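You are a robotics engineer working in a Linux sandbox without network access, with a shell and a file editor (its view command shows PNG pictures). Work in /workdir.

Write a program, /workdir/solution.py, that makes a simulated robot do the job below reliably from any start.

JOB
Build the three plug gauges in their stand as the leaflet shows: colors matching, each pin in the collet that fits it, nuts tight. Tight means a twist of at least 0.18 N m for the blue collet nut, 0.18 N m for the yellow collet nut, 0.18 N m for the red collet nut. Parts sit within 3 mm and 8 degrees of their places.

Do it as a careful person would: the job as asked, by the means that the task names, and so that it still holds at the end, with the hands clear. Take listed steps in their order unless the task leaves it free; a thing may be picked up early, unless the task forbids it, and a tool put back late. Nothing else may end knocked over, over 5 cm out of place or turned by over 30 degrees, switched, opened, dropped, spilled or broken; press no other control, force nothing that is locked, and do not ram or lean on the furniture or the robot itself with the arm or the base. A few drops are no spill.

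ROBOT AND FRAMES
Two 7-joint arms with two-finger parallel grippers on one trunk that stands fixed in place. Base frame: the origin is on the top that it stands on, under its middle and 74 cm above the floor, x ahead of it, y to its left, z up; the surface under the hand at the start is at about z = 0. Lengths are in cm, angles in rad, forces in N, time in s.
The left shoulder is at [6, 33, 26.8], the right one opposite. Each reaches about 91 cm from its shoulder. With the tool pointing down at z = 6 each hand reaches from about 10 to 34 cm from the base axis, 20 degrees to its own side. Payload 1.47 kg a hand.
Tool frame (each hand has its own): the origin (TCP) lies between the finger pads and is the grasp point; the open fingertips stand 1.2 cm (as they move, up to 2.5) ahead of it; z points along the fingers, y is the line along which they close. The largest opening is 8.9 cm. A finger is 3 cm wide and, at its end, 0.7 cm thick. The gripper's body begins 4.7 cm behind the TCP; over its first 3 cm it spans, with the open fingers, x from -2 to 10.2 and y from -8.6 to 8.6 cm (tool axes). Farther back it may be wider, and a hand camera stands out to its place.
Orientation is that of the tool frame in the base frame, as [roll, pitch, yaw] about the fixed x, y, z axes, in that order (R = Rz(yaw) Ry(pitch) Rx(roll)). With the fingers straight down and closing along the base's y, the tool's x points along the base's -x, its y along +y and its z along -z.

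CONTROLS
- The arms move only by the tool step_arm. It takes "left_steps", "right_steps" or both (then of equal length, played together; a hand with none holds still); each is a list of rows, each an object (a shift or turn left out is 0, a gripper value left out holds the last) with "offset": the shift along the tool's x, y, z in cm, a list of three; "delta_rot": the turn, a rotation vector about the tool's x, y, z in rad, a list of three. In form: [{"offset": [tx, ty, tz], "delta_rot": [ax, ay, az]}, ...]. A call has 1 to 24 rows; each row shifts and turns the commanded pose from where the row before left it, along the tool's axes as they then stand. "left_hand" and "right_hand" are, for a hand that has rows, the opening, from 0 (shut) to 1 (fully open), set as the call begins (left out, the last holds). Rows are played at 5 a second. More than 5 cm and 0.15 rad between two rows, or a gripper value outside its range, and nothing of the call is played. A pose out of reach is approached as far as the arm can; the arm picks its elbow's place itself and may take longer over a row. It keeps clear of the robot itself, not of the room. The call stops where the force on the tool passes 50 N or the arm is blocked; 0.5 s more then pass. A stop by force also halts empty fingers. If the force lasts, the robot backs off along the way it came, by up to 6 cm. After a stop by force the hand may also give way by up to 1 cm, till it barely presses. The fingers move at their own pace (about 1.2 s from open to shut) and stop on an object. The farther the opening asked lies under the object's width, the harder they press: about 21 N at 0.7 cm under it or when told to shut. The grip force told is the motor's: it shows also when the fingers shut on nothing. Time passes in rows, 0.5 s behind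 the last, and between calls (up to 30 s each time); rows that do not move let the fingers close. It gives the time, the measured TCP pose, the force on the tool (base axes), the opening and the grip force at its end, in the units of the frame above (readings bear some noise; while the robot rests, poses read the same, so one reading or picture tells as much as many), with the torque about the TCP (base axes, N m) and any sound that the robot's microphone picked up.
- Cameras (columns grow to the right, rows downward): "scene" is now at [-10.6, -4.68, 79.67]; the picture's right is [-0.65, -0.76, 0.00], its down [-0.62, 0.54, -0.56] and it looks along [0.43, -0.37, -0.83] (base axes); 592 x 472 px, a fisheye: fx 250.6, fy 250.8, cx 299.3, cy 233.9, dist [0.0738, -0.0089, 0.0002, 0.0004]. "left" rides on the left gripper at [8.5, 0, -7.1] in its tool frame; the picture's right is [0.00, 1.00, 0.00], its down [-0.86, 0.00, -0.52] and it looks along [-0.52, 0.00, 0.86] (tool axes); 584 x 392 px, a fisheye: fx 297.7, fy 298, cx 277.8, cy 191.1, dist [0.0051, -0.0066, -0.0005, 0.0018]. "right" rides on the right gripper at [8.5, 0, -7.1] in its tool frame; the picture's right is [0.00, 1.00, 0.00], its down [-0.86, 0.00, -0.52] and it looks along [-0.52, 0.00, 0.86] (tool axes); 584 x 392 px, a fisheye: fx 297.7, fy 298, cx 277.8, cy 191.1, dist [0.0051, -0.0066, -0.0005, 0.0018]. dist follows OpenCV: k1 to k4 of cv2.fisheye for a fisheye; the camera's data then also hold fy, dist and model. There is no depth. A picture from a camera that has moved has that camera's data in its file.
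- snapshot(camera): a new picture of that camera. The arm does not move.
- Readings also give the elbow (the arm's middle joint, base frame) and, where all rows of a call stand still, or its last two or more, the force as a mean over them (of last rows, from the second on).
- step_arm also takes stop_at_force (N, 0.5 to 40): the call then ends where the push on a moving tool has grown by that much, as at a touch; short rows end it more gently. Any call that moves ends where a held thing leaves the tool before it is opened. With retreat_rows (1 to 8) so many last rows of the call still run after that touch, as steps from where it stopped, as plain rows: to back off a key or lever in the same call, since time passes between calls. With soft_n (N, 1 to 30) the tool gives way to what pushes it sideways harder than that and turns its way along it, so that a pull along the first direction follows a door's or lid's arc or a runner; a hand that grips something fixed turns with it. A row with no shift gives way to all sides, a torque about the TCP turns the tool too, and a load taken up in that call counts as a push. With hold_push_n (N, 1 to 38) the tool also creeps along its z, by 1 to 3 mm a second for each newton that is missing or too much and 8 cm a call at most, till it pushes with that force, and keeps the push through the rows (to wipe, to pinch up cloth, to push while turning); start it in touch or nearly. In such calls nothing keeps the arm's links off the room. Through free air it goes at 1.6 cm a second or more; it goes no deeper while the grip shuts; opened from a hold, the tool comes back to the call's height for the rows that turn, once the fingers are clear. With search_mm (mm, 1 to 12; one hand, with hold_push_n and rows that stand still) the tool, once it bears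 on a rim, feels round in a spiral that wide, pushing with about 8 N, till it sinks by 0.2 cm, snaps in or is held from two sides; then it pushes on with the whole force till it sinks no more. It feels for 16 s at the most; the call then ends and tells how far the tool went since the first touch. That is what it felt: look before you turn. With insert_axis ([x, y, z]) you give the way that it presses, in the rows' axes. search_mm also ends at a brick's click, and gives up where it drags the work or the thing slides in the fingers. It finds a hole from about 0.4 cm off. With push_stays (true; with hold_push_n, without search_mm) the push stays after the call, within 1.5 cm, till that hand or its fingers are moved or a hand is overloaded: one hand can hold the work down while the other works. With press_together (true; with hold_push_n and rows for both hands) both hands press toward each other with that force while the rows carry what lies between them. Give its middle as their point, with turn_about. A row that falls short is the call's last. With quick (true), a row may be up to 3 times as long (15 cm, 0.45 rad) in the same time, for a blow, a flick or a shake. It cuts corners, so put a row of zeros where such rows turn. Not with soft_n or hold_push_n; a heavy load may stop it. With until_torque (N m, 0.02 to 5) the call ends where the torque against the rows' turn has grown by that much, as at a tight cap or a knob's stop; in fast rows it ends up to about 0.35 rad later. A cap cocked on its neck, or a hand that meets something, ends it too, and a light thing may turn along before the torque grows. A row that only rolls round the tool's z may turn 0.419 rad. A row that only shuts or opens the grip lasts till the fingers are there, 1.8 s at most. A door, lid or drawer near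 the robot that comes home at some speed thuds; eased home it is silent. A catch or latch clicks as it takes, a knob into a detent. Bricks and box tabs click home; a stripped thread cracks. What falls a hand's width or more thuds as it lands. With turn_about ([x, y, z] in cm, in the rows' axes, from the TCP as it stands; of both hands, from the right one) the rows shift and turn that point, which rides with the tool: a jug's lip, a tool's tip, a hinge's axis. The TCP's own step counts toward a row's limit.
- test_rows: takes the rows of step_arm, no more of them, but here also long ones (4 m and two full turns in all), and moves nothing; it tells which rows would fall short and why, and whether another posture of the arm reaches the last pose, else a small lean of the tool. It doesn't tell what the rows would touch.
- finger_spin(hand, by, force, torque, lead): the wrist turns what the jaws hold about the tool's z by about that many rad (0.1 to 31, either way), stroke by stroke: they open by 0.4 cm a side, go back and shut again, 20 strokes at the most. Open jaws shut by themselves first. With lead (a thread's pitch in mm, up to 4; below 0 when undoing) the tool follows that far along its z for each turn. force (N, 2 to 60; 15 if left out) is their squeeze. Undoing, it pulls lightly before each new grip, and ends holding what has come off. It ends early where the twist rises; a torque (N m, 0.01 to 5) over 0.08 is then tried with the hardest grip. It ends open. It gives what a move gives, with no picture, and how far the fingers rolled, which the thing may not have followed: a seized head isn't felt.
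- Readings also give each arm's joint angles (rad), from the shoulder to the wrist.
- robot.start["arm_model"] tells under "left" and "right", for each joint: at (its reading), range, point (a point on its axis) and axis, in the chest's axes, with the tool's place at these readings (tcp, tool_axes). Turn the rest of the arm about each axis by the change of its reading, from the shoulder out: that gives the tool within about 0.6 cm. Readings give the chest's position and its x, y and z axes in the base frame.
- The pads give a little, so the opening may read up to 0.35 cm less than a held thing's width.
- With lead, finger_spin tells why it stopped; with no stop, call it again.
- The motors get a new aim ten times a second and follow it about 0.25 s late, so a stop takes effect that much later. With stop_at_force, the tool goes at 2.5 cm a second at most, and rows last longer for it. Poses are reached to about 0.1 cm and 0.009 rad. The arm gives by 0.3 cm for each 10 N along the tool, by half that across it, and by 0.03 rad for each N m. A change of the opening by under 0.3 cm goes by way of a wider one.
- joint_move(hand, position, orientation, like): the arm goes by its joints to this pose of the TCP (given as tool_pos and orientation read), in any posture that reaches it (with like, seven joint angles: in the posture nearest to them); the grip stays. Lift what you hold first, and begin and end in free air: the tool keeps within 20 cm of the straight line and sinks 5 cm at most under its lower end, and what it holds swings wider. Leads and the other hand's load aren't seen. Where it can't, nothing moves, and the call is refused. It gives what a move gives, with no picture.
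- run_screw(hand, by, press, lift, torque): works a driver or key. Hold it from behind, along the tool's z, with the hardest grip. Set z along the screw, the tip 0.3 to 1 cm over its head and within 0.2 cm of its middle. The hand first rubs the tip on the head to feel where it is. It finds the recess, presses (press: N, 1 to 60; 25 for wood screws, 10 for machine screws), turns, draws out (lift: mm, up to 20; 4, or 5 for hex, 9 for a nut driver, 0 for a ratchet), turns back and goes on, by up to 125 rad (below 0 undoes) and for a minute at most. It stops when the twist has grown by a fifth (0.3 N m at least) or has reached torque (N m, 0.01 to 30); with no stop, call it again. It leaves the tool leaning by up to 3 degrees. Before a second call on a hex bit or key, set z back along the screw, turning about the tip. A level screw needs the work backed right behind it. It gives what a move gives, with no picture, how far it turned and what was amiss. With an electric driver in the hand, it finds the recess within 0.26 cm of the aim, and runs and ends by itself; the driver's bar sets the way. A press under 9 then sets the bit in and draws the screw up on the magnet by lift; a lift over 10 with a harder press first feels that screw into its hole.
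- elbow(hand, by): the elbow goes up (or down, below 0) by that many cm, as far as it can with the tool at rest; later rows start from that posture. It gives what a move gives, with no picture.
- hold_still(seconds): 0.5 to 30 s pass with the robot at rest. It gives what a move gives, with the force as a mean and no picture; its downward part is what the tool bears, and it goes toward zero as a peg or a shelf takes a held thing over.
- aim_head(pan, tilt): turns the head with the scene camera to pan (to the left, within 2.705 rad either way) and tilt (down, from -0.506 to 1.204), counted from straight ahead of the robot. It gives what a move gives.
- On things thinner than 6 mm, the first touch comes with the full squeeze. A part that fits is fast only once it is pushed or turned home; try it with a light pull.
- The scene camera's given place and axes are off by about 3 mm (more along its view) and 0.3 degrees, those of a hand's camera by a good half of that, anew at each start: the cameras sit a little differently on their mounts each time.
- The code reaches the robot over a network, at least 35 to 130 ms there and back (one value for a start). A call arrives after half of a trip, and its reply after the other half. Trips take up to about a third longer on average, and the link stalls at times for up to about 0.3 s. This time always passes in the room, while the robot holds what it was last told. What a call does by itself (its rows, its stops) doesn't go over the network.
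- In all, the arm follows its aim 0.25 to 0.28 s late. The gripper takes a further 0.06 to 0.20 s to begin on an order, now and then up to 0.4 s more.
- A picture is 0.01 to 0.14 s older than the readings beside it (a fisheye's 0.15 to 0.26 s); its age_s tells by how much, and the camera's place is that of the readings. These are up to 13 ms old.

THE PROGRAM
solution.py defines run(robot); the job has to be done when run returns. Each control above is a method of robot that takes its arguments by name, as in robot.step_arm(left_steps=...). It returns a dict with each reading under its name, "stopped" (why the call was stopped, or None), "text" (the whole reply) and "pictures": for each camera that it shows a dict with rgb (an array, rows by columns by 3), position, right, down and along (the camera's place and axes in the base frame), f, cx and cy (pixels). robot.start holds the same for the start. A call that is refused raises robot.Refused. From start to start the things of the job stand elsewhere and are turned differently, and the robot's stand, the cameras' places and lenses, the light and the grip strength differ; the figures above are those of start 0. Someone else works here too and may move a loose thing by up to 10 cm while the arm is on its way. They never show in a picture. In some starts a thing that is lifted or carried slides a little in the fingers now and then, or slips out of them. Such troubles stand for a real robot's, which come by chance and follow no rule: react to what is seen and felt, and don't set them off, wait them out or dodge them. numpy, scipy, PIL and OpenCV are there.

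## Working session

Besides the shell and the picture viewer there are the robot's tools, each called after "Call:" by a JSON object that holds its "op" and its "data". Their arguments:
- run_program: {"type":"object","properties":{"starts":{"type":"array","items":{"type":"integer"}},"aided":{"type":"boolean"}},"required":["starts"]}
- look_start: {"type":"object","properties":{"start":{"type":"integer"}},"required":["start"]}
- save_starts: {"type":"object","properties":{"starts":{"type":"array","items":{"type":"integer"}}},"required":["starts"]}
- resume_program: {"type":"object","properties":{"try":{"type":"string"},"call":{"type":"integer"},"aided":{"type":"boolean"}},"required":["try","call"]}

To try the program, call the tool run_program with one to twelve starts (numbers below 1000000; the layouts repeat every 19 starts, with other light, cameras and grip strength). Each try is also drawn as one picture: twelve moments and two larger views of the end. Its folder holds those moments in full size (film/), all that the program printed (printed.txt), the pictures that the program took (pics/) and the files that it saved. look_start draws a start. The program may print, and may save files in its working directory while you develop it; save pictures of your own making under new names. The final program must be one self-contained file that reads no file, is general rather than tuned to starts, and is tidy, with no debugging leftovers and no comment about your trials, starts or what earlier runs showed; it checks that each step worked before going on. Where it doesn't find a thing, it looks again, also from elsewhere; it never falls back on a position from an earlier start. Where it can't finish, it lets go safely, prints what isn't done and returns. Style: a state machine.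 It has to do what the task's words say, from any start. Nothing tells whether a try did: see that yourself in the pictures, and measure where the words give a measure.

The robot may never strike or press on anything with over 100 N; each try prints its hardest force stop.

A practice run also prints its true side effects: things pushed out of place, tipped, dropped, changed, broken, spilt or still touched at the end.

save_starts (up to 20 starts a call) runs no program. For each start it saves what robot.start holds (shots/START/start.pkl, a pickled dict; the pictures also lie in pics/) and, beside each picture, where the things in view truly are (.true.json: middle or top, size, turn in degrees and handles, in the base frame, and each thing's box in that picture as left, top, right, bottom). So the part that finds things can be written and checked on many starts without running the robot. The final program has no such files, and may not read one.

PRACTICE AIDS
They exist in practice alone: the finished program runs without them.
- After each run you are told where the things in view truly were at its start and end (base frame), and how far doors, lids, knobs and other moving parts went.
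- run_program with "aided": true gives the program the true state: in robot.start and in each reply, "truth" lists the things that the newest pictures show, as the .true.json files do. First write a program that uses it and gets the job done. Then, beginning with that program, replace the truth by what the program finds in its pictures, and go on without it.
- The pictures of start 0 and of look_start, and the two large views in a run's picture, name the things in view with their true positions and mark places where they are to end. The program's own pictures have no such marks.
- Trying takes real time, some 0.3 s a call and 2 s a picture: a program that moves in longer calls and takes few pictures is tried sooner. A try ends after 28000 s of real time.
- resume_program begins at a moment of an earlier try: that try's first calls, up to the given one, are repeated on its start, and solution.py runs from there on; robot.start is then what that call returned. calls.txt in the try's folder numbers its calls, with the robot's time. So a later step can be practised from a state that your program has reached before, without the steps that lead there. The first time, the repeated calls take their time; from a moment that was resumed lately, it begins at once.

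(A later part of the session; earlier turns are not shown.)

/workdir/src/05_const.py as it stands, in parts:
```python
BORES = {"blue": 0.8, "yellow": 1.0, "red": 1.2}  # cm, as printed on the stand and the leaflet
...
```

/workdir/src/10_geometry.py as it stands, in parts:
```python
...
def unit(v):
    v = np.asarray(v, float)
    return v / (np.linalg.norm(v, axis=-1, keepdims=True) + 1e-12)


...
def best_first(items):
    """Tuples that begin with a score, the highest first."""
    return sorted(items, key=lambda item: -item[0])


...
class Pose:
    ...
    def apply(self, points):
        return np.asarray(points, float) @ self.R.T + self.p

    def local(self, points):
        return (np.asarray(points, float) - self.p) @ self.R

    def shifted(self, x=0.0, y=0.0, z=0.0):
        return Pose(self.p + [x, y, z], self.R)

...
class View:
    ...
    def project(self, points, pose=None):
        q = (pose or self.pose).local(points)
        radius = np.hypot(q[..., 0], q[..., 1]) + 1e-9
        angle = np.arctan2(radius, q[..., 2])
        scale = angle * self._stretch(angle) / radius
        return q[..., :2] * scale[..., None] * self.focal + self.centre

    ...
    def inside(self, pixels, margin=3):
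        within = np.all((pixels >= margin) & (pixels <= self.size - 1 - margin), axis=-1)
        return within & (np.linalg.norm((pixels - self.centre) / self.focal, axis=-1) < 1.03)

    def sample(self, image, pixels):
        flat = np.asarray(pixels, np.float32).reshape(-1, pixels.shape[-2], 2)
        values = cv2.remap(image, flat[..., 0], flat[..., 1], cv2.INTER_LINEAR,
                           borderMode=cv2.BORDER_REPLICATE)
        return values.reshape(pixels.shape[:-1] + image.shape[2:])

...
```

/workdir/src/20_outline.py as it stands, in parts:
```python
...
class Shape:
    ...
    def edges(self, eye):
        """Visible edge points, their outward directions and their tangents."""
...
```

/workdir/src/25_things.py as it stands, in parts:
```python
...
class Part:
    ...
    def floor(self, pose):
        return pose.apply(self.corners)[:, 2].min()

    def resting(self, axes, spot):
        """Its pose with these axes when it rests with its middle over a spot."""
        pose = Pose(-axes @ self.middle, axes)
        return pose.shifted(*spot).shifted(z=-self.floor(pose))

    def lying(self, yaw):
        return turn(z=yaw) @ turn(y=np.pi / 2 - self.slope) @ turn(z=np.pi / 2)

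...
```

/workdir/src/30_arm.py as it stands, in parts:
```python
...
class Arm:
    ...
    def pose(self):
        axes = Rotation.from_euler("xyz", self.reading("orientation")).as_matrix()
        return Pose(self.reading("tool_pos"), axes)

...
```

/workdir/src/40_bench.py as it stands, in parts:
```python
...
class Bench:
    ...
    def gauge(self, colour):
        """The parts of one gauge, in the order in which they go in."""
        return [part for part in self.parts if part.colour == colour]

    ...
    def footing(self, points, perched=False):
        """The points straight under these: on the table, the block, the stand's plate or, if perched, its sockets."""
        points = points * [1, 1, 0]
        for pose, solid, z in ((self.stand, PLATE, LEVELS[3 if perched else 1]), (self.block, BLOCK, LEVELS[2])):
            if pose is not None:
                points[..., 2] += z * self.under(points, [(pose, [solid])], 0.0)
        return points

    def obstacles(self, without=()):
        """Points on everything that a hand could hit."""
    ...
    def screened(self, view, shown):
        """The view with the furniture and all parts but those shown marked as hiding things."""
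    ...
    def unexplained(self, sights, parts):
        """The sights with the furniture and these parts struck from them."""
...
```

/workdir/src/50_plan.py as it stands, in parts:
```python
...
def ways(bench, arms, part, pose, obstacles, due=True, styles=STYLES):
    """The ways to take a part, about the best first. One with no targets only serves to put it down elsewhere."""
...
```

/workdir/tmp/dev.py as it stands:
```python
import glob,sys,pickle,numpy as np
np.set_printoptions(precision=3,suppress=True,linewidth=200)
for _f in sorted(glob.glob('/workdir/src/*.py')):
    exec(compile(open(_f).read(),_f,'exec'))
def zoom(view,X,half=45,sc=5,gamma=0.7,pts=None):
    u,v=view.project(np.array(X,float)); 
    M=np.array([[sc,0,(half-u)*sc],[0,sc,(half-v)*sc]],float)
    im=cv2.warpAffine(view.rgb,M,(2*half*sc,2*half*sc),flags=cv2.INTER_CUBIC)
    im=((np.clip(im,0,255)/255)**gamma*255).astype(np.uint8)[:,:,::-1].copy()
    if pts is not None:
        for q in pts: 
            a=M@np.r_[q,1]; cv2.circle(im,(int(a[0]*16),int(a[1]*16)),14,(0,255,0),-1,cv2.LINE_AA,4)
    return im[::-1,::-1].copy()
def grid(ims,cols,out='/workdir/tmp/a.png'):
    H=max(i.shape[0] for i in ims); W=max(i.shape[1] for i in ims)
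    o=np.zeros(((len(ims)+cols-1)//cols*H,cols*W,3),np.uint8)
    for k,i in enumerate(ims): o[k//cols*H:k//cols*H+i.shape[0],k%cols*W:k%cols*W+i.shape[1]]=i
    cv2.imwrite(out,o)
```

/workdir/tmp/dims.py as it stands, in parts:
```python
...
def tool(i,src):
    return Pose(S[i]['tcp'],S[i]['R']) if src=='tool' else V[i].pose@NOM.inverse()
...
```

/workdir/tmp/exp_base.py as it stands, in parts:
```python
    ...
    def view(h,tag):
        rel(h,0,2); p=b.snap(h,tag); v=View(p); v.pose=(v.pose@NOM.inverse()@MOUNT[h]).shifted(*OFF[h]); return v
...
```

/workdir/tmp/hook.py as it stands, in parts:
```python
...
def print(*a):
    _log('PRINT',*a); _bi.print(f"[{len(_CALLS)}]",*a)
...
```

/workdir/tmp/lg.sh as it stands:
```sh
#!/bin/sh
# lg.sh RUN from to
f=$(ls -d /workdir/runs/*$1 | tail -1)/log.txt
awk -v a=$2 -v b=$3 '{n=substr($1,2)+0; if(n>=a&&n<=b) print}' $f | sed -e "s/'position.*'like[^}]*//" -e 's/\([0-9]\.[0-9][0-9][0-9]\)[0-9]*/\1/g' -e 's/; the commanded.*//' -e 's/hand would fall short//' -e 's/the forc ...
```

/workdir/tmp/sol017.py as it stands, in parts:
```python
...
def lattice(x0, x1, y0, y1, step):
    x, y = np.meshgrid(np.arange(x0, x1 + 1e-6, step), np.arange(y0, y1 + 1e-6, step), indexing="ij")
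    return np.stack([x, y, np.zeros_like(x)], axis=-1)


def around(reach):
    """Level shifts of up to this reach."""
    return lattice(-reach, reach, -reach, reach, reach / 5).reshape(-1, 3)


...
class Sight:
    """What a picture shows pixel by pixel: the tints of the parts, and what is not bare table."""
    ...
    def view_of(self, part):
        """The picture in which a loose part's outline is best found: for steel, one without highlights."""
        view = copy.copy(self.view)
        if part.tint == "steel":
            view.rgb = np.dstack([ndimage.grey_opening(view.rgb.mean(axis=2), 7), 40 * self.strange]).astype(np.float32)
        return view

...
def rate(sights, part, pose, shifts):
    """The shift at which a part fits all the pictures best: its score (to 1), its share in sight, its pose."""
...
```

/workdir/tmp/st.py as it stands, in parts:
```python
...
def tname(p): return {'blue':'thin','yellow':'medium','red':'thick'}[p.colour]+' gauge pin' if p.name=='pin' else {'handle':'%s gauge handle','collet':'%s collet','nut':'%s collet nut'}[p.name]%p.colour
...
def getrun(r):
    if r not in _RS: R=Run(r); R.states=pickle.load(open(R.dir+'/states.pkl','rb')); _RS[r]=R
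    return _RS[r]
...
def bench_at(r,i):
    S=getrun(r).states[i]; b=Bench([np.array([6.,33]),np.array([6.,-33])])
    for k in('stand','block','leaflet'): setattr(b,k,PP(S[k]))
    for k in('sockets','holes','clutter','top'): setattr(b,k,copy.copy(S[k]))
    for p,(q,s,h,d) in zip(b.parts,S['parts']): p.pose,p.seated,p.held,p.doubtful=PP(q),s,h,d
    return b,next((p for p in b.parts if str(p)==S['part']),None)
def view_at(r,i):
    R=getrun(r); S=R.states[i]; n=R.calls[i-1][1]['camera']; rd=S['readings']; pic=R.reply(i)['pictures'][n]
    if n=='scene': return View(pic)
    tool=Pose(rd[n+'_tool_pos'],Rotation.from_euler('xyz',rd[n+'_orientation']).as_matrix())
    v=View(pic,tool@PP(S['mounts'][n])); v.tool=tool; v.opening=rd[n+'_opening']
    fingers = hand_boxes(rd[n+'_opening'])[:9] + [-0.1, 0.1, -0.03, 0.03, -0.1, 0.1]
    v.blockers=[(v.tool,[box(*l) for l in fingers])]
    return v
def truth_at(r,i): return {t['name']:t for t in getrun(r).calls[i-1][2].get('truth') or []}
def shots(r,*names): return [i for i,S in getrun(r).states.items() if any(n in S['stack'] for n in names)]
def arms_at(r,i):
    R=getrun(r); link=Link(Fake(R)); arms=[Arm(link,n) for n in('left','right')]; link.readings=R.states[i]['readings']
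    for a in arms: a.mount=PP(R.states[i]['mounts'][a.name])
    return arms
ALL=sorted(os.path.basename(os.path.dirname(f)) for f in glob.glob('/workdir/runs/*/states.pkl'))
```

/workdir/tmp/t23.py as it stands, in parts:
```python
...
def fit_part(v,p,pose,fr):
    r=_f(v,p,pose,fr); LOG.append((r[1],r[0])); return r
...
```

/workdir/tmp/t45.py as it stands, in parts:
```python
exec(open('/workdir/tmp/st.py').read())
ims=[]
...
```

View /workdir/tmp/a.png

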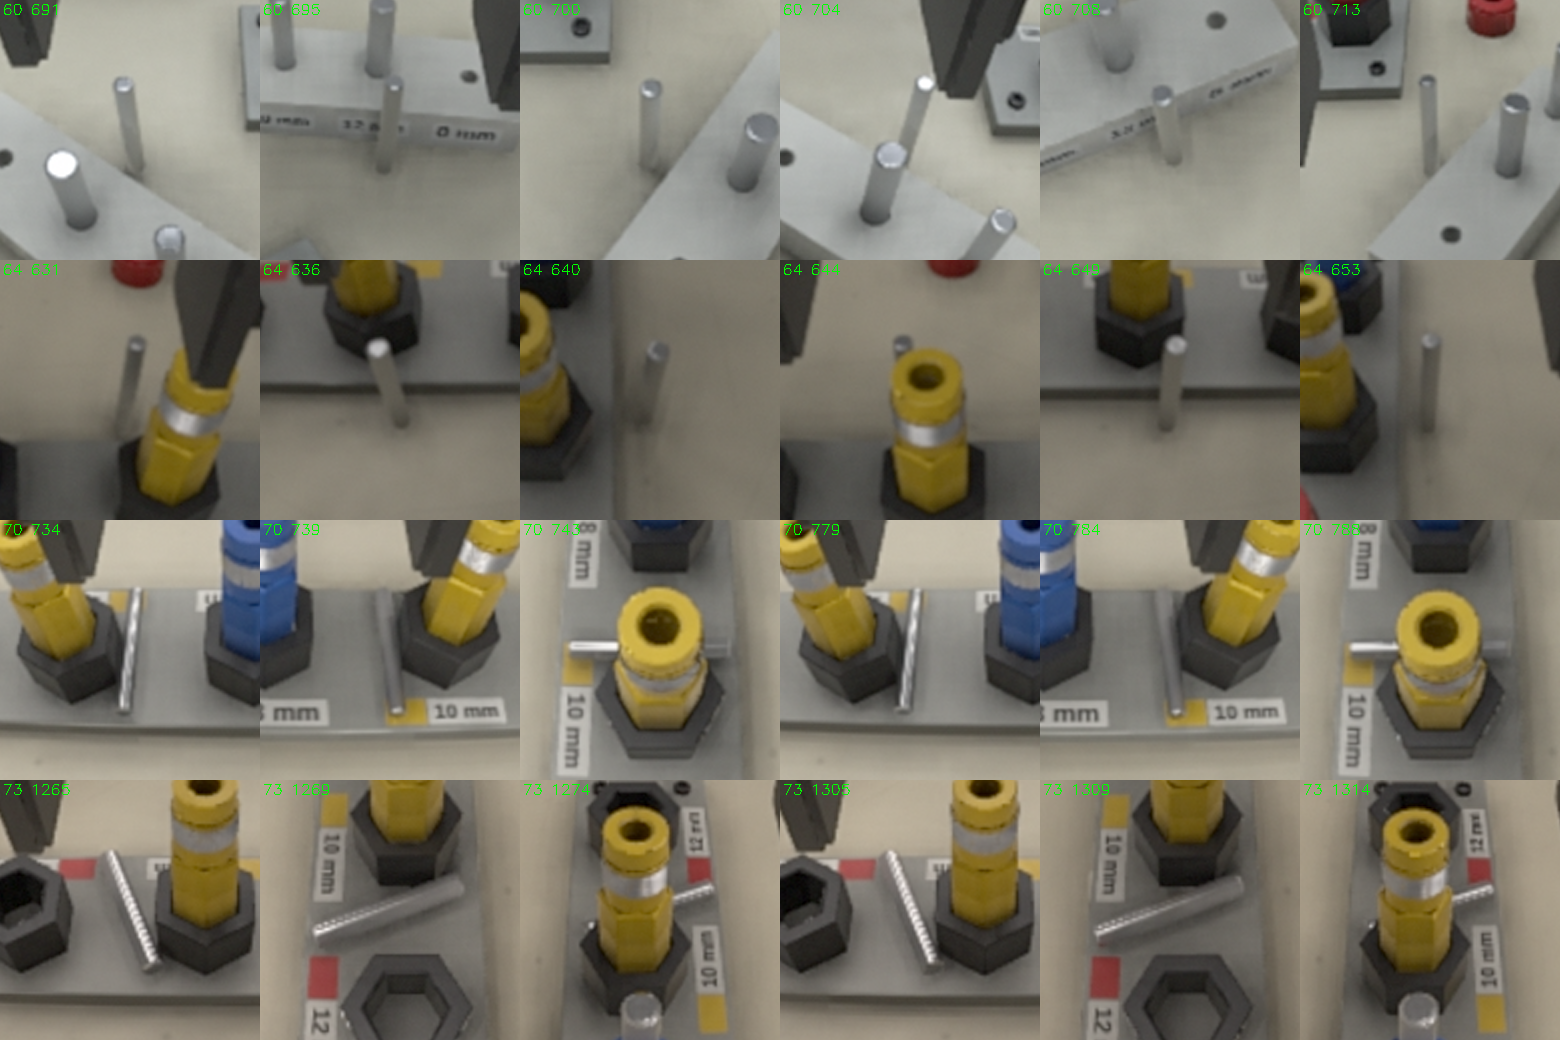

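```bash
cd /workdir; grep "MOVED" runs/019_start73/log.txt | sed -n 1,14p | cut -c1-130; grep "find_parts" runs/019_start73/log.txt | awk '{n=substr($1,2)+0; if(n>159&&n<330) print}' | cut -c1-150;  W=170 tmp/lg.sh 019_start75 836 960 | grep -v "step_arm {'.*_hand\|true\|test" | head -30; python3 tmp/rl.py 019_start73 221 226 231 235 238 2006
```

```text
[95]    MOVED blue gauge handle [26.5, -17.0, 9.4] [26.5, -17.0, 5.3] 90.0 0
[133]    MOVED yellow gauge handle [26.4, -25.0, 9.3] [26.5, -25.0, 5.3] -90.0 0
[166]    MOVED red gauge handle [28.5, 0.9, 7.4] [25.3, -43.9, 1.2] -32.0 90
[166]    MOVED blue collet nut [26.7, -43.2, 1.2] [28.6, -45.3, 1.2] -102.0 0
[755]    MOVED blue collet nut [28.2, -45.1, 1.2] [28.4, -44.9, 1.2] -103.0 0
[1018]    MOVED blue collet [26.5, -16.9, 12.4] [26.6, -17.0, 8.9] 151.0 0
[1042]    MOVED yellow collet [41.9, -20.6, 5.0] [37.2, -20.4, 1.0] 12.0 83
[1154]    MOVED yellow collet [26.5, -25.1, 12.4] [26.5, -25.0, 8.9] -134.0 0
[1180]    MOVED thin gauge pin [26.6, -17.0, 14.9] [26.5, -16.9, 10.4] -14.0 0
[1208]    MOVED medium gauge pin [34.6, -44.5, 7.0] [25.8, -28.3, 1.7] 112.0 90
[2177]    MOVED blue collet nut [26.5, -17.1, 16.3] [26.5, -17.0, 10.0] -119.0 0
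[2187]    MOVED blue collet nut [26.5, -17.0, 10.0] [26.5, -17.0, 9.5] -142.0 0
[182]    find_parts doubtful ['red handle']
[194]    find_parts doubtful ['red handle']
[206]    find_parts doubtful ['red handle']
[218]    find_parts doubtful ['red handle']
[231]    find_parts doubtful ['red handle']
[235]    find_parts doubtful []
[238]    find_parts doubtful []
[263]    find_parts doubtful ['red handle']
[275]    find_parts doubtful ['red handle']
[287]    find_parts doubtful ['red handle']
[299]    find_parts doubtful ['red handle']
[312]    find_parts doubtful ['red handle']
[317]    find_parts doubtful []
[320]    find_parts doubtful []
[836]    SOUND ['heard: thud, thud']
[836]    step_arm {} [24.33, -1.93, 27.01] F [0.1, 0.6, -0.1] o 4.68 0.0  {'heard': 'thud, thud'}
[838] PRINT carry (blue nut): dropped on purpose
[838] RECOVER blue nut left t=1270.1
[839] SURVEY blue nut left t=1270.9
[845]    MOVED blue collet nut [20.3, -29.0, 4.5] [6.2, 128.1, -72.4] 36.0 90
[897] EXAMINE blue nut left t=1353.0
[940]    best in_gauge [ 0.05  0.04 -0.71] sup 0.23
[940]    in_gauge None None
[945]    identify True [72.34 28.63  1.58] yaw -111 tilt 90
[945] APPROACH blue nut left t=1432.0
[945] MAKE_ROOM blue nut left t=1432.0
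[945] PRINT make_room (blue nut): no arm can take it
[945] RECOVER blue nut left t=1432.0
[946] SURVEY blue nut left t=1434.8Traceback (most recent call last):
  File "/workdir/tmp/rl.py", line 36, in <module>
    im=cv2.imread(R.files[int(a)]); im=((im/255)**.8*255).astype(np.uint8); im=cv2.resize(im,None,fx=sc,fy=sc,interpolation=cv2.INTER_CUBIC); cv2.putText(im,a,(5,20),0,.7,(0,255,0),2); ims.append(im)
                  ~~~~~~~^^^^^^^^
KeyError: 221
```

```bash
cd /workdir; cat > tmp/t46.py <<'E'
exec(open('/workdir/tmp/st.py').read())
r='019_start73'; R=getrun(r)
for i in R.states:
    if 150<i<330:
        b,_=bench_at(r,i); p=b.gauge('blue')[3]; print(i,R.states[i]['stack'][-2:],p.pose.apply(p.middle),p.pose.R[2,2].round(2),p.doubtful,end='; ')
I=[i for i in R.states if 218<i<=238]
ims=[]
for i in I:
    b,_=bench_at(r,i); p=b.gauge('blue')[3]; v=view_at(r,i); S=b.unexplained([Sight(v)],[])
    print(i,rate(S,p,p.pose,around(1.0))[:2])
    ims.append(zoom(v,[27,-44,1],90,2,pts=v.project(p.pose.apply(p.shape.edges(p.pose.local(v.pose.p))[0][::2]))))
grid(ims,5)
E
python3 tmp/t46.py | cut -c1-2500
```

```text
153 ['run', 'run'] [ 26.4  -43.08   1.11] 1.0 False; 166 ['run', 'run'] [ 26.4  -43.08   1.11] 1.0 False; 168 ['run', 'run'] [ 26.4  -43.08   1.11] 1.0 False; 170 ['run', 'run'] [ 26.4  -43.08   1.11] 1.0 False; 174 ['run', 'run'] [ 26.4  -43.08   1.11] 1.0 False; 180 ['run', 'run'] [ 26.4  -43.08   1.11] 1.0 False; 186 ['run', 'run'] [ 26.4  -43.08   1.11] 1.0 False; 192 ['run', 'run'] [ 26.4  -43.08   1.11] 1.0 False; 198 ['run', 'run'] [ 26.4  -43.08   1.11] 1.0 False; 204 ['run', 'run'] [ 26.4  -43.08   1.11] 1.0 False; 210 ['run', 'run'] [ 26.4  -43.08   1.11] 1.0 False; 216 ['run', 'run'] [ 26.4  -43.08   1.11] 1.0 False; 222 ['run', 'run'] [ 26.4  -43.08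   1.11] 1.0 False; 226 ['run', 'run'] [ 26.4  -43.08   1.11] 1.0 False; 231 ['run', 'run'] [ 26.4  -43.08   1.11] 1.0 False; 235 ['run', 'run'] [ 26.4  -43.08   1.11] 1.0 False; 238 ['run', 'run'] [ 26.4  -43.08   1.11] 1.0 False; 246 ['run', 'run'] [ 26.4  -43.08   1.11] 1.0 False; 248 ['run', 'run'] [ 26.4  -43.08   1.11] 1.0 False; 250 ['run', 'run'] [ 26.4  -43.08   1.11] 1.0 False; 254 ['run', 'run'] [ 26.4  -43.08   1.11] 1.0 False; 261 ['run', 'run'] [ 26.4  -43.08   1.11] 1.0 False; 267 ['run', 'run'] [ 26.4  -43.08   1.11] 1.0 False; 273 ['run', 'run'] [ 26.4  -43.08   1.11] 1.0 False; 279 ['run', 'run'] [ 26.4  -43.08   1.11] 1.0 False; 285 ['run', 'run'] [ 26.4  -43.08   1.11] 1.0 False; 291 ['run', 'run'] [ 26.4  -43.08   1.11] 1.0 False; 297 ['run', 'run'] [ 26.4  -43.08   1.11] 1.0 False; 303 ['run', 'run'] [ 26.4  -43.08   1.11] 1.0 False; 307 ['run', 'run'] [ 26.4  -43.08   1.11] 1.0 False; 312 ['run', 'run'] [ 26.4  -43.08   1.11] 1.0 False; 317 ['run', 'run'] [ 26.4  -43.08   1.11] 1.0 False; 320 ['run', 'run'] [ 26.4  -43.08   1.11] 1.0 False; 222 (np.float64(0.0920976847410202), np.float32(0.25043705))
226 (np.float64(0.06993153691291809), np.float32(0.53853387))
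231 (np.float64(0.12426218390464781), np.float32(0.39992687))
235 (np.float64(0.1296091079711914), np.float32(0.40988848))
238 (np.float64(0.11023038625717163), np.float32(0.35555485))
```

View /workdir/tmp/a.png

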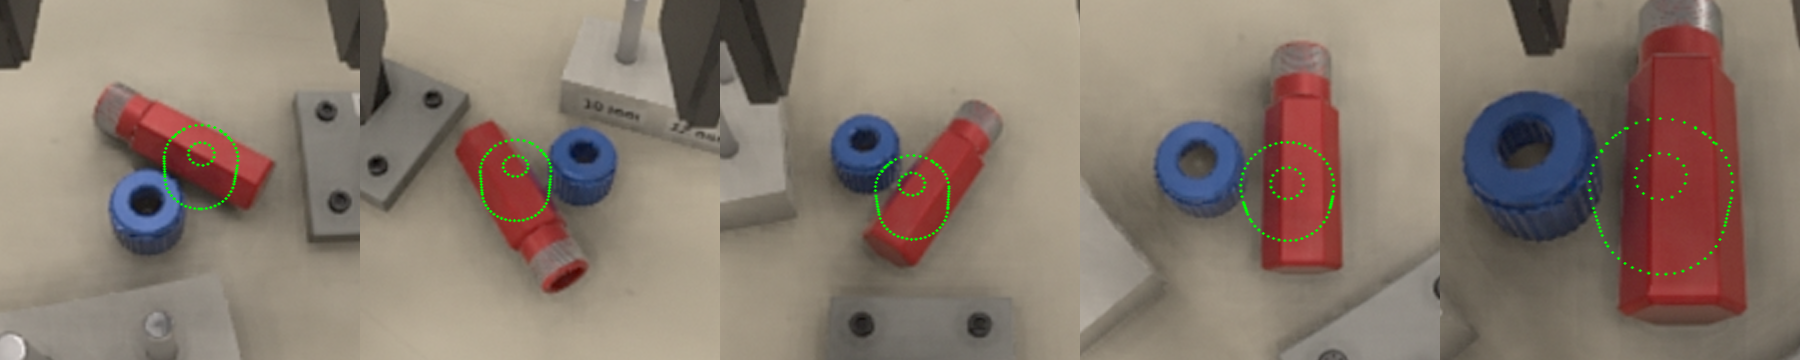

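```bash
cd /workdir; W=190 tmp/lg.sh 019_start70 372 400 | head -24; echo; W=190 tmp/lg.sh 019_start72 728 742 | head -20; echo; W=190 tmp/lg.sh 019_start69 160 186 | tail -16; echo;  W=190 tmp/lg.sh 019_start69 925 938 | tail -12; echo; W=190 tmp/lg.sh 019_start63 292 320 | grep -v "test\|_hand" | head -24
```

```text
[372]    true [24.0, 29.9, 1.0] -146.0 tilt 83 
[374]    step_arm {'left_hand': 0.674} [24.49, 34.58, 17.08] F [0.0, -0.1, 0.4] o 5.99 0.1  
[375]    step_arm {'left_hand': 0.674} [24.05, 35.03, 17.04] F [-0.1, 0.2, -0.7] o 5.99 0.0  
[377]    true [24.0, 29.9, 1.0] -146.0 tilt 83 
[377]    identify True [24.07 29.86  0.96] yaw 121 tilt 83
[377] APPROACH blue collet left t=473.6
[382]    test right : row 16, 17 (row 16: the arm would meet the other arm; short by 0.0 cm and 0.471 rad; no clear posture
[384]    step_arm {'right_hand': 0.434} [24.18, 23.14, 18.9] F [0.2, 0.3, 0.9] o 3.87 0.0  
[385]    step_arm {'right_hand': 0.434} [23.58, 30.49, 18.34] F [-0.3, 0.0, -0.5] o 3.87 0.0  
[385] PRINT approach (blue collet): the right arm did not get there (out of reach)
[385] RECOVER blue collet right t=495.5
[386] SURVEY blue collet right t=497.3
[387]    test right : row 1 (row 1: the arm is stretched; short by 7.1 cm and 0.0 rad; another posture of the arm reaches t
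[388]    test right : row 1 (row 1: the arm is stretched; short by 7.1 cm and 0.0 rad; another posture of the arm reaches t
[389]    test right : row 1 (row 1: the arm is stretched; short by 8.3 cm and 0.0 rad; another posture of the arm reaches t
[390]    test right : row 1 (row 1: the arm is stretched; short by 10.2 cm and 0.0 rad; another posture of the arm reaches 
[392] PRINT survey: the right arm did not get there (out of reach)
[392] RECOVER  right t=500.6
[393] SURVEY  right t=501.4

[729]    step_arm {'left_hand': 0.674} [-2.44, 22.07, 17.0] F [-0.3, 0.5, -1.2] o 5.98 0.1  
[731]    true [-2.3, 26.8, 1.0] 65.0 tilt 83 
[731]    identify True [-2.35 26.73  0.96] yaw 147 tilt 83
[731] APPROACH yellow collet left t=1095.3
[733]    step_arm {'left_hand': 0.547} [-2.84, 26.05, 15.03] F [-0.1, -0.2, -0.1] o 4.88 0.1  
[733]    plan left [-2.75 26.12  3.01] yaw 0.99 lean -0.50 hold [0.73 2.04 1.69] -0.50 cpu 2.1
[735]    true [-2.3, 26.8, 1.0] 65.0 tilt 83 
[735]    refine 0.878 [-2.35 26.78  0.96] yaw 146 tilt 83
[736] PRINT approach (yellow collet): the left arm did not get there (out of reach)
[736] RECOVER yellow collet left t=1104.1
[737] SURVEY yellow collet left t=1106.3
[739] PRINT survey: the left arm did not get there (out of reach)
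[739] RECOVER  left t=1110.3
[740] SURVEY  left t=1111.2

[166]    true [37.5, 22.7, 1.2] -119.0 tilt 90 
[166]    identify True [37.53 22.7   1.19] yaw -150 tilt 90
[166] APPROACH blue handle left t=276.0
[172]    step_arm {'right_hand': 0.511} [36.14, 21.78, 15.21] F [-0.6, 0.6, 0.2] o 4.58 0.2  
[172]    plan right [36.34 22.01  3.03] yaw 0.52 lean -0.50 hold [-0.    1.84  5.48] 1.07 cpu 6.6
[174]    true [37.5, 22.7, 1.2] -119.0 tilt 90 
[174]    refine 0.889 [37.5  22.71  1.19] yaw -150 tilt 90
[177]    true [37.5, 22.7, 1.2] -119.0 tilt 90 
[177]    refine 0.866 [37.56 22.71  1.19] yaw -150 tilt 90
[177] GRASP blue handle right t=302.1
[179]    step_arm {'stop_at_force': 6} [36.47, 21.85, 2.92] F [0.3, -0.6, -0.8] o 4.58 0.1  
[182]    step_arm {'right_hand': 0.0} [36.38, 22.13, 3.18] F [0.0, -0.6, 1.5] o 2.77 28.0  
[184]    step_arm {} [36.22, 21.84, 6.26] F [0.3, -0.7, 0.2] o 0.0 17.1 stopped in row 7 (right hand): the held thing left the tool
[184] PRINT grasp (blue handle): the right arm did not get there (stopped in row 7 (right hand): the held thing left the tool
[184] RECOVER blue handle right t=313.1
[185] SURVEY blue handle right t=315.4

[927]    true [28.4, -36.2, 1.6] -170.0 tilt 90 
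[927]    refine 0.817 [ 28.44 -36.26   1.58] yaw 99 tilt 90
[927] GRASP red nut right t=1636.3
[929]    step_arm {'stop_at_force': 6} [28.34, -35.33, 3.03] F [0.9, 0.4, -0.5] o 4.85 0.0  
[930]    step_arm {'right_hand': 0.0} [28.37, -35.35, 3.05] F [0.8, -0.8, -0.5] o 3.22 27.9  
[932] CARRY red nut right t=1645.0
[934]    true [28.5, -36.1, 4.9] -171.0 tilt 90 heldoff [ 0.05  0.02 -0.06]
[934]    hold [-0.    1.49  2.03] lean 1.106 [0.7  0.48 0.34 0.33 0.35 0.19 0.18 0.04]
[936]    step_arm {} [26.81, -24.83, 11.51] F [0.7, -0.1, 0.7] o 0.0 17.7 stopped in row 11 (right hand): the held thing left the tool
[936] PRINT carry (red nut): the right arm did not get there (stopped in row 11 (right hand): the held thing left the tool
[936] RECOVER red nut right t=1651.1
[937] SURVEY red nut right t=1653.2

[292]    true [28.1, 7.6, 1.0] 7.0 tilt 83 
[292]    refine 0.873 [28.09  7.68  0.96] yaw -90 tilt 83
[295]    true [28.1, 7.6, 1.0] 7.0 tilt 83 
[295]    refine 0.904 [28.1   7.64  0.96] yaw -90 tilt 83
[295] GRASP blue collet right t=409.0
[298]    step_arm {'stop_at_force': 6} [28.04, 7.62, 2.61] F [-0.2, -0.1, 0.0] o 4.87 0.0  
[301] CARRY blue collet right t=417.6
[303]    true [28.2, 7.6, 4.4] -1.0 tilt 92 heldoff [ 0.06 -0.   -0.18]
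[303] PRINT carry (blue collet): it does not sit in the fingers as it should
[303] RECOVER blue collet right t=418.6
[304] CARRY blue collet right t=420.1
[306]    true [28.2, 7.6, 7.7] -1.0 tilt 92 heldoff [ 0.1  -0.03 -0.23]
[306]    hold [-0.25  2.38  1.7 ] lean 0.037 [0.21 0.27 0.3  0.36 0.35 0.26 0.26 0.13]
[306] SET_DOWN blue collet right t=421.1
[309]    step_arm {'stop_at_force': 3} [33.74, -3.96, 3.36] F [-0.3, 0.4, 0.5] o 2.89 28.4  
[313] EXAMINE blue collet right t=433.5
[320]    MOVED blue collet [28.2, 7.6, 7.7] [33.3, -3.9, 1.0] 17.0 83
[320]    true [33.3, -3.9, 1.0] 17.0 tilt 83 
```

```bash
cd /workdir; cat > tmp/t47.py <<'E'
exec(open('/workdir/tmp/st.py').read())
import time
def sides(view, slopes, axis_points, axis, radius):
    across = radius * unit(np.cross(axis, axis_points - view.pose.p))
    a, b = view.project(axis_points + across), view.project(axis_points - across)
    n = unit(a - b)
    out=[]
    for px in (a, b):
        g = view.sample(slopes, px)
        gn = np.abs(np.sum(g * n, -1)); gt = np.abs(g[...,0]*n[...,1]-g[...,1]*n[...,0])
        out.append(np.clip((gn - gt) / SAT, 0, 1) * view.inside(px))
    return np.minimum(*out).mean(-1)
SAT=float(os.environ.get('SAT',.02))
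def find_pin(b, sights, part, place):
    views=[s.view for s in sights]
    slopes=[np.dstack(np.gradient(np.log(cv2.GaussianBlur(v.rgb.mean(axis=2),(0,0),1.0)+10))[::-1]).astype(np.float32) for v in views]
    spots=b.footing(place+lattice(-8,8,-8,8,.15).reshape(-1,3))
    things=spatial.cKDTree(b.obstacles(without=[part]))
    r=BORES[part.colour]/2; found=[]
    for axes in [np.eye(3)]+[part.lying(y) for y in np.arange(0,np.pi,.09)]:
        pose=part.resting(axes,np.zeros(3)); ax=pose.apply(np.outer(np.linspace(.7,5.9,7),[0,0,1]))
        P=spots[:,None]+ax
        sc=np.mean([sides(v,s,P,axes[:,2],r) for v,s in zip(views,slopes)],0)
        for k in np.argsort(-sc)[:40]:
            if things.query(P[k])[0].min()>r-.1: found.append((sc[k],pose.shifted(*spots[k]))); break
    return best_first(found)
def groups(r):
    I=shots(r,'examine'); G=[]
    S=getrun(r).states
    for i in I:
        if 'pin' not in (S[i]['part'] or ''): continue
        v=view_at(r,i); c=v.tool.apply([-5,0,0])[:2]
        if G and i-G[-1][1][-1]<9 and np.linalg.norm(G[-1][0]-c)<8 and len(G[-1][1])<3: G[-1][1].append(i)
        else: G.append((c,[i]))
    return G
if __name__=='__main__':
  for r in ALL[int(sys.argv[1])::2]:
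    if not r.startswith(('018','019')): continue
    done=[]
    for c,g in groups(r):
        b,part=bench_at(r,g[-1]); T=[truth_at(r,i).get(tname(part)) for i in g]; t=next((t for t in T if t),None)
        near=t is not None and np.abs(np.array(t['centre'][:2])-c).max()<8
        key=(tuple(np.round(c/3)),t and tuple(t['centre']))
        if key in done or (not near and len(done)>5): continue
        done.append(key)
        S=[Sight(view_at(r,i)) for i in g]; t0=time.time()
        F=find_pin(b,S,part,np.r_[c,0]); s=''
        for sc,pose in F[:3]:
            sup=[]
            for V in ([b.screened(x.view,[part]) for x in S],[b.screened(x.view_of(part),[part]) for x in S]):
                q,su=fit_part(V,part,pose,1,3); sup.append(su)
            e=np.linalg.norm(q.apply(part.middle)-t['centre']) if t else 99
            s+=f' | {sc:.2f} sup {sup[0]:.2f} {sup[1]:.2f} e {e:.1f} fl {part.floor(q):.1f}'
        print(r[-2:],g[0],len(g),'NEAR %3d z%.1f'%(t['tilt'],t['centre'][2]) if near else '            ',s,f'{time.time()-t0:.0f}s',flush=True)
E
python3 tmp/t47.py 0 > tmp/o0.txt 2>&1 & python3 tmp/t47.py 1 > tmp/o1.txt 2>&1; wait; cat tmp/o0.txt tmp/o1.txt | cut -c1-150
```

```text
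62 567 3 NEAR  90 z0.6  | 0.90 sup 0.60 0.46 e 0.4 fl 0.1 | 0.88 sup 0.50 0.53 e 0.1 fl -0.0 | 0.86 sup 0.58 0.35 e 0.3 fl -0.1 5s
62 607 3 NEAR  90 z0.6  | 0.90 sup 0.62 0.75 e 0.1 fl 0.1 | 0.89 sup 0.44 0.38 e 0.2 fl -0.2 | 0.83 sup 0.38 0.64 e 0.3 fl 0.1 4s
63 528 3 NEAR  90 z0.5  | 0.98 sup 0.74 0.49 e 0.2 fl -0.2 | 0.91 sup 0.68 0.50 e 0.6 fl -0.3 | 0.84 sup 0.50 0.28 e 0.7 fl -0.3 4s
67 555 3 NEAR  90 z0.5  | 0.95 sup 0.77 0.50 e 0.4 fl -0.3 | 0.93 sup 0.69 0.50 e 0.6 fl -0.3 | 0.84 sup 0.36 0.34 e 0.4 fl -0.1 4s
70 734 3 NEAR  90 z1.6  | 0.85 sup 0.55 0.33 e 4.7 fl 0.0 | 0.83 sup 0.54 0.36 e 4.6 fl 0.2 | 0.72 sup 0.27 0.28 e 4.5 fl 0.0 4s
70 750 3               | 0.94 sup 0.47 0.42 e 57.8 fl -0.1 | 0.85 sup 0.51 0.41 e 57.8 fl -0.1 | 0.84 sup 0.49 0.33 e 57.8 fl 0.1 4s
70 763 3               | 0.68 sup 0.52 0.49 e 34.6 fl -0.3 | 0.64 sup 0.51 0.49 e 33.6 fl -0.2 | 0.62 sup 0.51 0.50 e 33.7 fl -0.2 5s
70 795 3               | 0.40 sup 0.54 0.47 e 70.4 fl -0.6 | 0.33 sup 0.41 0.48 e 70.4 fl -0.6 | 0.31 sup 0.45 0.51 e 69.5 fl -0.6 5s
70 809 3               | 0.72 sup 0.33 0.16 e 43.3 fl 0.0 | 0.70 sup 0.29 0.17 e 43.3 fl -0.2 | 0.59 sup 0.28 0.16 e 42.1 fl 0.0 5s
70 824 3               | 0.83 sup 0.35 0.19 e 40.6 fl -0.0 | 0.83 sup 0.31 0.12 e 42.6 fl -0.0 | 0.82 sup 0.34 0.16 e 41.1 fl 0.0 5s
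73 1265 3 NEAR  90 z1.7  | 0.88 sup 0.44 0.19 e 12.0 fl -0.5 | 0.86 sup 0.31 0.26 e 11.7 fl -0.2 | 0.78 sup 0.24 0.22 e 12.2 fl -0.2 5s
73 1278 3               | 0.69 sup 0.51 0.77 e 26.8 fl 0.0 | 0.63 sup 0.40 0.85 e 26.4 fl -0.0 | 0.58 sup 0.46 0.27 e 28.6 fl 0.0 4s
73 1292 3               | 0.69 sup 0.36 0.42 e 24.1 fl 0.0 | 0.68 sup 0.39 0.37 e 26.6 fl 0.1 | 0.67 sup 0.34 0.20 e 23.0 fl -0.1 4s
73 1319 3               | 0.29 sup 0.18 0.12 e 19.9 fl -0.0 | 0.25 sup 0.09 0.05 e 19.6 fl 0.0 | 0.22 sup 0.07 0.04 e 19.5 fl -0.0 5s
73 1333 3               | 0.57 sup 0.42 0.44 e 22.6 fl 0.0 | 0.55 sup 0.56 0.60 e 22.4 fl -0.0 | 0.47 sup 0.60 0.92 e 22.0 fl -0.0 4s
73 1348 3               | 0.81 sup 0.23 0.13 e 14.0 fl -0.0 | 0.78 sup 0.30 0.15 e 14.4 fl -0.1 | 0.75 sup 0.26 0.13 e 13.8 fl 0.0 5s
76 465 3 NEAR  90 z0.4  | 0.99 sup 0.67 0.53 e 7.9 fl 0.5 | 0.99 sup 0.72 0.51 e 7.9 fl 0.5 | 0.96 sup 0.68 0.84 e 0.1 fl 0.0 4s
59 544 3 NEAR  90 z0.6  | 0.82 sup 0.43 0.82 e 0.1 fl 0.1 | 0.76 sup 0.46 0.82 e 0.1 fl 0.1 | 0.75 sup 0.43 0.71 e 0.4 fl 0.1 5s
61 502 3 NEAR  90 z0.6  | 0.90 sup 0.41 0.79 e 0.1 fl 0.1 | 0.89 sup 0.48 0.79 e 0.1 fl 0.1 | 0.77 sup 0.42 0.79 e 0.1 fl 0.1 4s
63 997 3 NEAR  90 z0.5  | 0.86 sup 0.46 0.71 e 0.1 fl -0.0 | 0.83 sup 0.67 0.72 e 0.1 fl -0.0 | 0.74 sup 0.22 0.25 e 6.5 fl -0.1 4s
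60 691 3 NEAR   0 z3.2  | 0.77 sup 0.84 0.88 e 0.0 fl 0.0 | 0.75 sup 0.56 0.45 e 7.4 fl 0.0 | 0.73 sup 0.57 0.58 e 7.8 fl 0.0 4s
60 704 3 NEAR   0 z3.2  | 0.73 sup 0.87 0.74 e 0.1 fl -0.0 | 0.70 sup 0.60 0.50 e 7.6 fl -0.1 | 0.69 sup 0.61 0.45 e 7.4 fl -0.3 4s
60 717 2               | 0.84 sup 0.68 0.43 e 33.9 fl -0.1 | 0.80 sup 0.68 0.37 e 34.8 fl -0.1 | 0.78 sup 0.55 0.26 e 32.1 fl -0.1 3s
60 729 3               | 0.86 sup 0.47 0.34 e 21.0 fl -0.2 | 0.83 sup 0.35 0.26 e 28.2 fl 0.1 | 0.80 sup 0.22 0.14 e 20.8 fl -0.1 4s
60 744 3               | 0.84 sup 0.47 0.33 e 20.9 fl 0.1 | 0.83 sup 0.46 0.32 e 20.4 fl 0.1 | 0.83 sup 0.38 0.23 e 20.5 fl -0.0 6s
60 759 3               | 0.78 sup 0.40 0.53 e 22.9 fl 0.0 | 0.77 sup 0.19 0.25 e 27.0 fl 0.1 | 0.72 sup 0.26 0.28 e 29.0 fl -0.0 5s
60 1160 3 NEAR   0 z3.2  | 0.83 sup 0.87 0.81 e 0.1 fl -0.0 | 0.78 sup 0.57 0.31 e 7.3 fl 0.1 | 0.76 sup 0.40 0.23 e 7.4 fl -0.1 5s
60 1375 3 NEAR   0 z3.2  | 0.73 sup 0.56 0.37 e 12.1 fl -0.2 | 0.71 sup 0.34 0.25 e 8.8 fl 0.0 | 0.70 sup 0.52 0.25 e 9.7 fl -0.2 4s
64 631 3 NEAR   0 z3.2  | 0.67 sup 0.55 0.64 e 5.2 fl 0.1 | 0.66 sup 0.45 0.47 e 6.7 fl -0.2 | 0.65 sup 0.72 0.60 e 0.0 fl 0.0 4s
64 644 3 NEAR   0 z3.2  | 0.78 sup 0.31 0.35 e 10.4 fl -0.2 | 0.78 sup 0.34 0.36 e 4.9 fl 0.0 | 0.74 sup 0.29 0.17 e 5.7 fl 0.1 5s
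64 660 3               | 1.00 sup 0.34 0.43 e 57.4 fl 0.2 | 0.94 sup 0.34 0.42 e 57.2 fl 0.2 | 0.89 sup 0.33 0.42 e 57.2 fl 0.2 5s
64 673 3               | 0.72 sup 0.35 0.24 e 22.2 fl -0.5 | 0.72 sup 0.12 0.11 e 24.6 fl -0.0 | 0.71 sup 0.40 0.30 e 22.3 fl -0.1 5s
64 687 3 NEAR   0 z3.2  | 0.80 sup 0.26 0.30 e 8.5 fl 0.1 | 0.77 sup 0.26 0.30 e 5.6 fl 0.1 | 0.75 sup 0.22 0.18 e 8.9 fl 0.1 5s
64 703 3               | 0.90 sup 0.46 0.42 e 56.3 fl 0.1 | 0.89 sup 0.23 0.26 e 59.0 fl 0.2 | 0.89 sup 0.33 0.29 e 47.6 fl 0.3 5s
64 914 3 NEAR   0 z3.2  | 0.77 sup 0.26 0.28 e 7.2 fl -0.0 | 0.75 sup 0.16 0.23 e 6.5 fl -0.2 | 0.73 sup 0.21 0.32 e 4.9 fl 0.1 5s
69 651 3 NEAR  90 z0.4  | 0.97 sup 0.71 0.44 e 0.4 fl -0.5 | 0.96 sup 0.66 0.74 e 0.0 fl -0.1 | 0.90 sup 0.65 0.59 e 0.1 fl -0.3 5s
72 1508 3 NEAR   0 z5.8  | 0.84 sup 0.82 0.72 e 0.0 fl 2.6 | 0.79 sup 0.78 0.69 e 6.2 fl -0.2 | 0.75 sup 0.69 0.62 e 5.8 fl -0.1 5s
72 1584 3 NEAR   0 z5.8  | 0.78 sup 0.59 0.45 e 5.7 fl -0.2 | 0.78 sup 0.82 0.75 e 0.0 fl 2.6 | 0.76 sup 0.44 0.60 e 6.3 fl -0.1 5s
75 556 3 NEAR  90 z0.6  | 0.91 sup 0.69 0.65 e 0.0 fl 0.0 | 0.86 sup 0.69 0.66 e 0.0 fl 0.0 | 0.85 sup 0.58 0.66 e 0.1 fl 0.0 5s
75 727 3 NEAR  90 z0.6  | 0.97 sup 0.47 0.64 e 0.1 fl 0.0 | 0.86 sup 0.30 0.63 e 0.1 fl 0.0 | 0.86 sup 0.78 0.64 e 0.1 fl 0.0 5s
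75 771 3 NEAR  90 z0.6  | 0.96 sup 0.91 0.85 e 0.1 fl 0.0 | 0.89 sup 0.46 0.79 e 0.1 fl 0.0 | 0.86 sup 0.43 0.74 e 0.5 fl 0.0 5s
```

```bash
cd /workdir; cat > tmp/t48.py <<'E'
exec(open('/workdir/tmp/st.py').read())
for r,i in (('019_start70',734),('019_start73',1265),('019_start60',691),('019_start64',631)):
    b,part=bench_at(r,i); arms=arms_at(r,i); t=truth_at(r,i)[tname(part)]
    ax=np.eye(3) if t['tilt']<10 else part.lying(np.radians(t['yaw']+90))
    part.pose=part.resting(ax,np.array([*t['centre'][:2],1.2*(t['tilt']>10)]))
    ob=b.obstacles(without=[part]); W=list(itertools.islice(ways(b,arms,part,part.pose,ob),40)); print(r,len(W),part.pose.R[:,2])
    for w in W[:4]: print('  ',round(w.cost,1),w.arm.name,w.tool.p,round(w.tool.yaw,2),round(w.tool.lean,2),round(w.opening,1),len(w.targets))
E
python3 tmp/t48.py
```

```text
019_start70 6 [-1.    -0.017  0.   ]
   32.0 right [22.376  7.335  3.789] 0.02 0.0 2.6 2
   33.0 right [22.376  7.335  3.789] 0.02 0.0 1.6 2
   36.9 left [22.376  7.335  3.789] 0.02 0.0 2.6 0
   37.4 right [22.376  7.335  3.789] 0.02 0.0 2.6 0
019_start73 28 [-0.927 -0.375  0.   ]
   38.4 right [ 26.175 -29.227   3.319] 1.95 0.0 8.1 0
   39.3 right [ 25.869 -28.47    3.634] 1.95 -0.25 8.1 0
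   39.8 left [ 26.175 -29.227   3.319] 1.95 0.0 8.1 0
   40.4 right [ 25.869 -28.47    3.634] 1.95 -0.25 8.1 0
019_start60 40 [0. 0. 1.]
   1.0 right [ 26.5   -23.6     6.887] 2.88 0.0 2.6 4
   1.1 right [ 26.5   -23.6     6.887] 2.62 0.0 2.6 4
   1.1 right [ 26.5   -23.6     6.887] 3.14 0.0 2.6 4
   1.2 right [ 26.5   -23.6     6.887] 2.36 0.0 2.6 4
019_start64 40 [0. 0. 1.]
   1.0 left [31.    -3.8    6.887] 0.26 0.0 2.6 4
   1.1 left [31.    -3.8    6.887] 0.52 0.0 2.6 4
   1.1 left [31.    -3.8    6.887] -2.88 0.0 2.6 4
   1.2 left [31.    -3.8    6.887] -2.62 0.0 2.6 4
```

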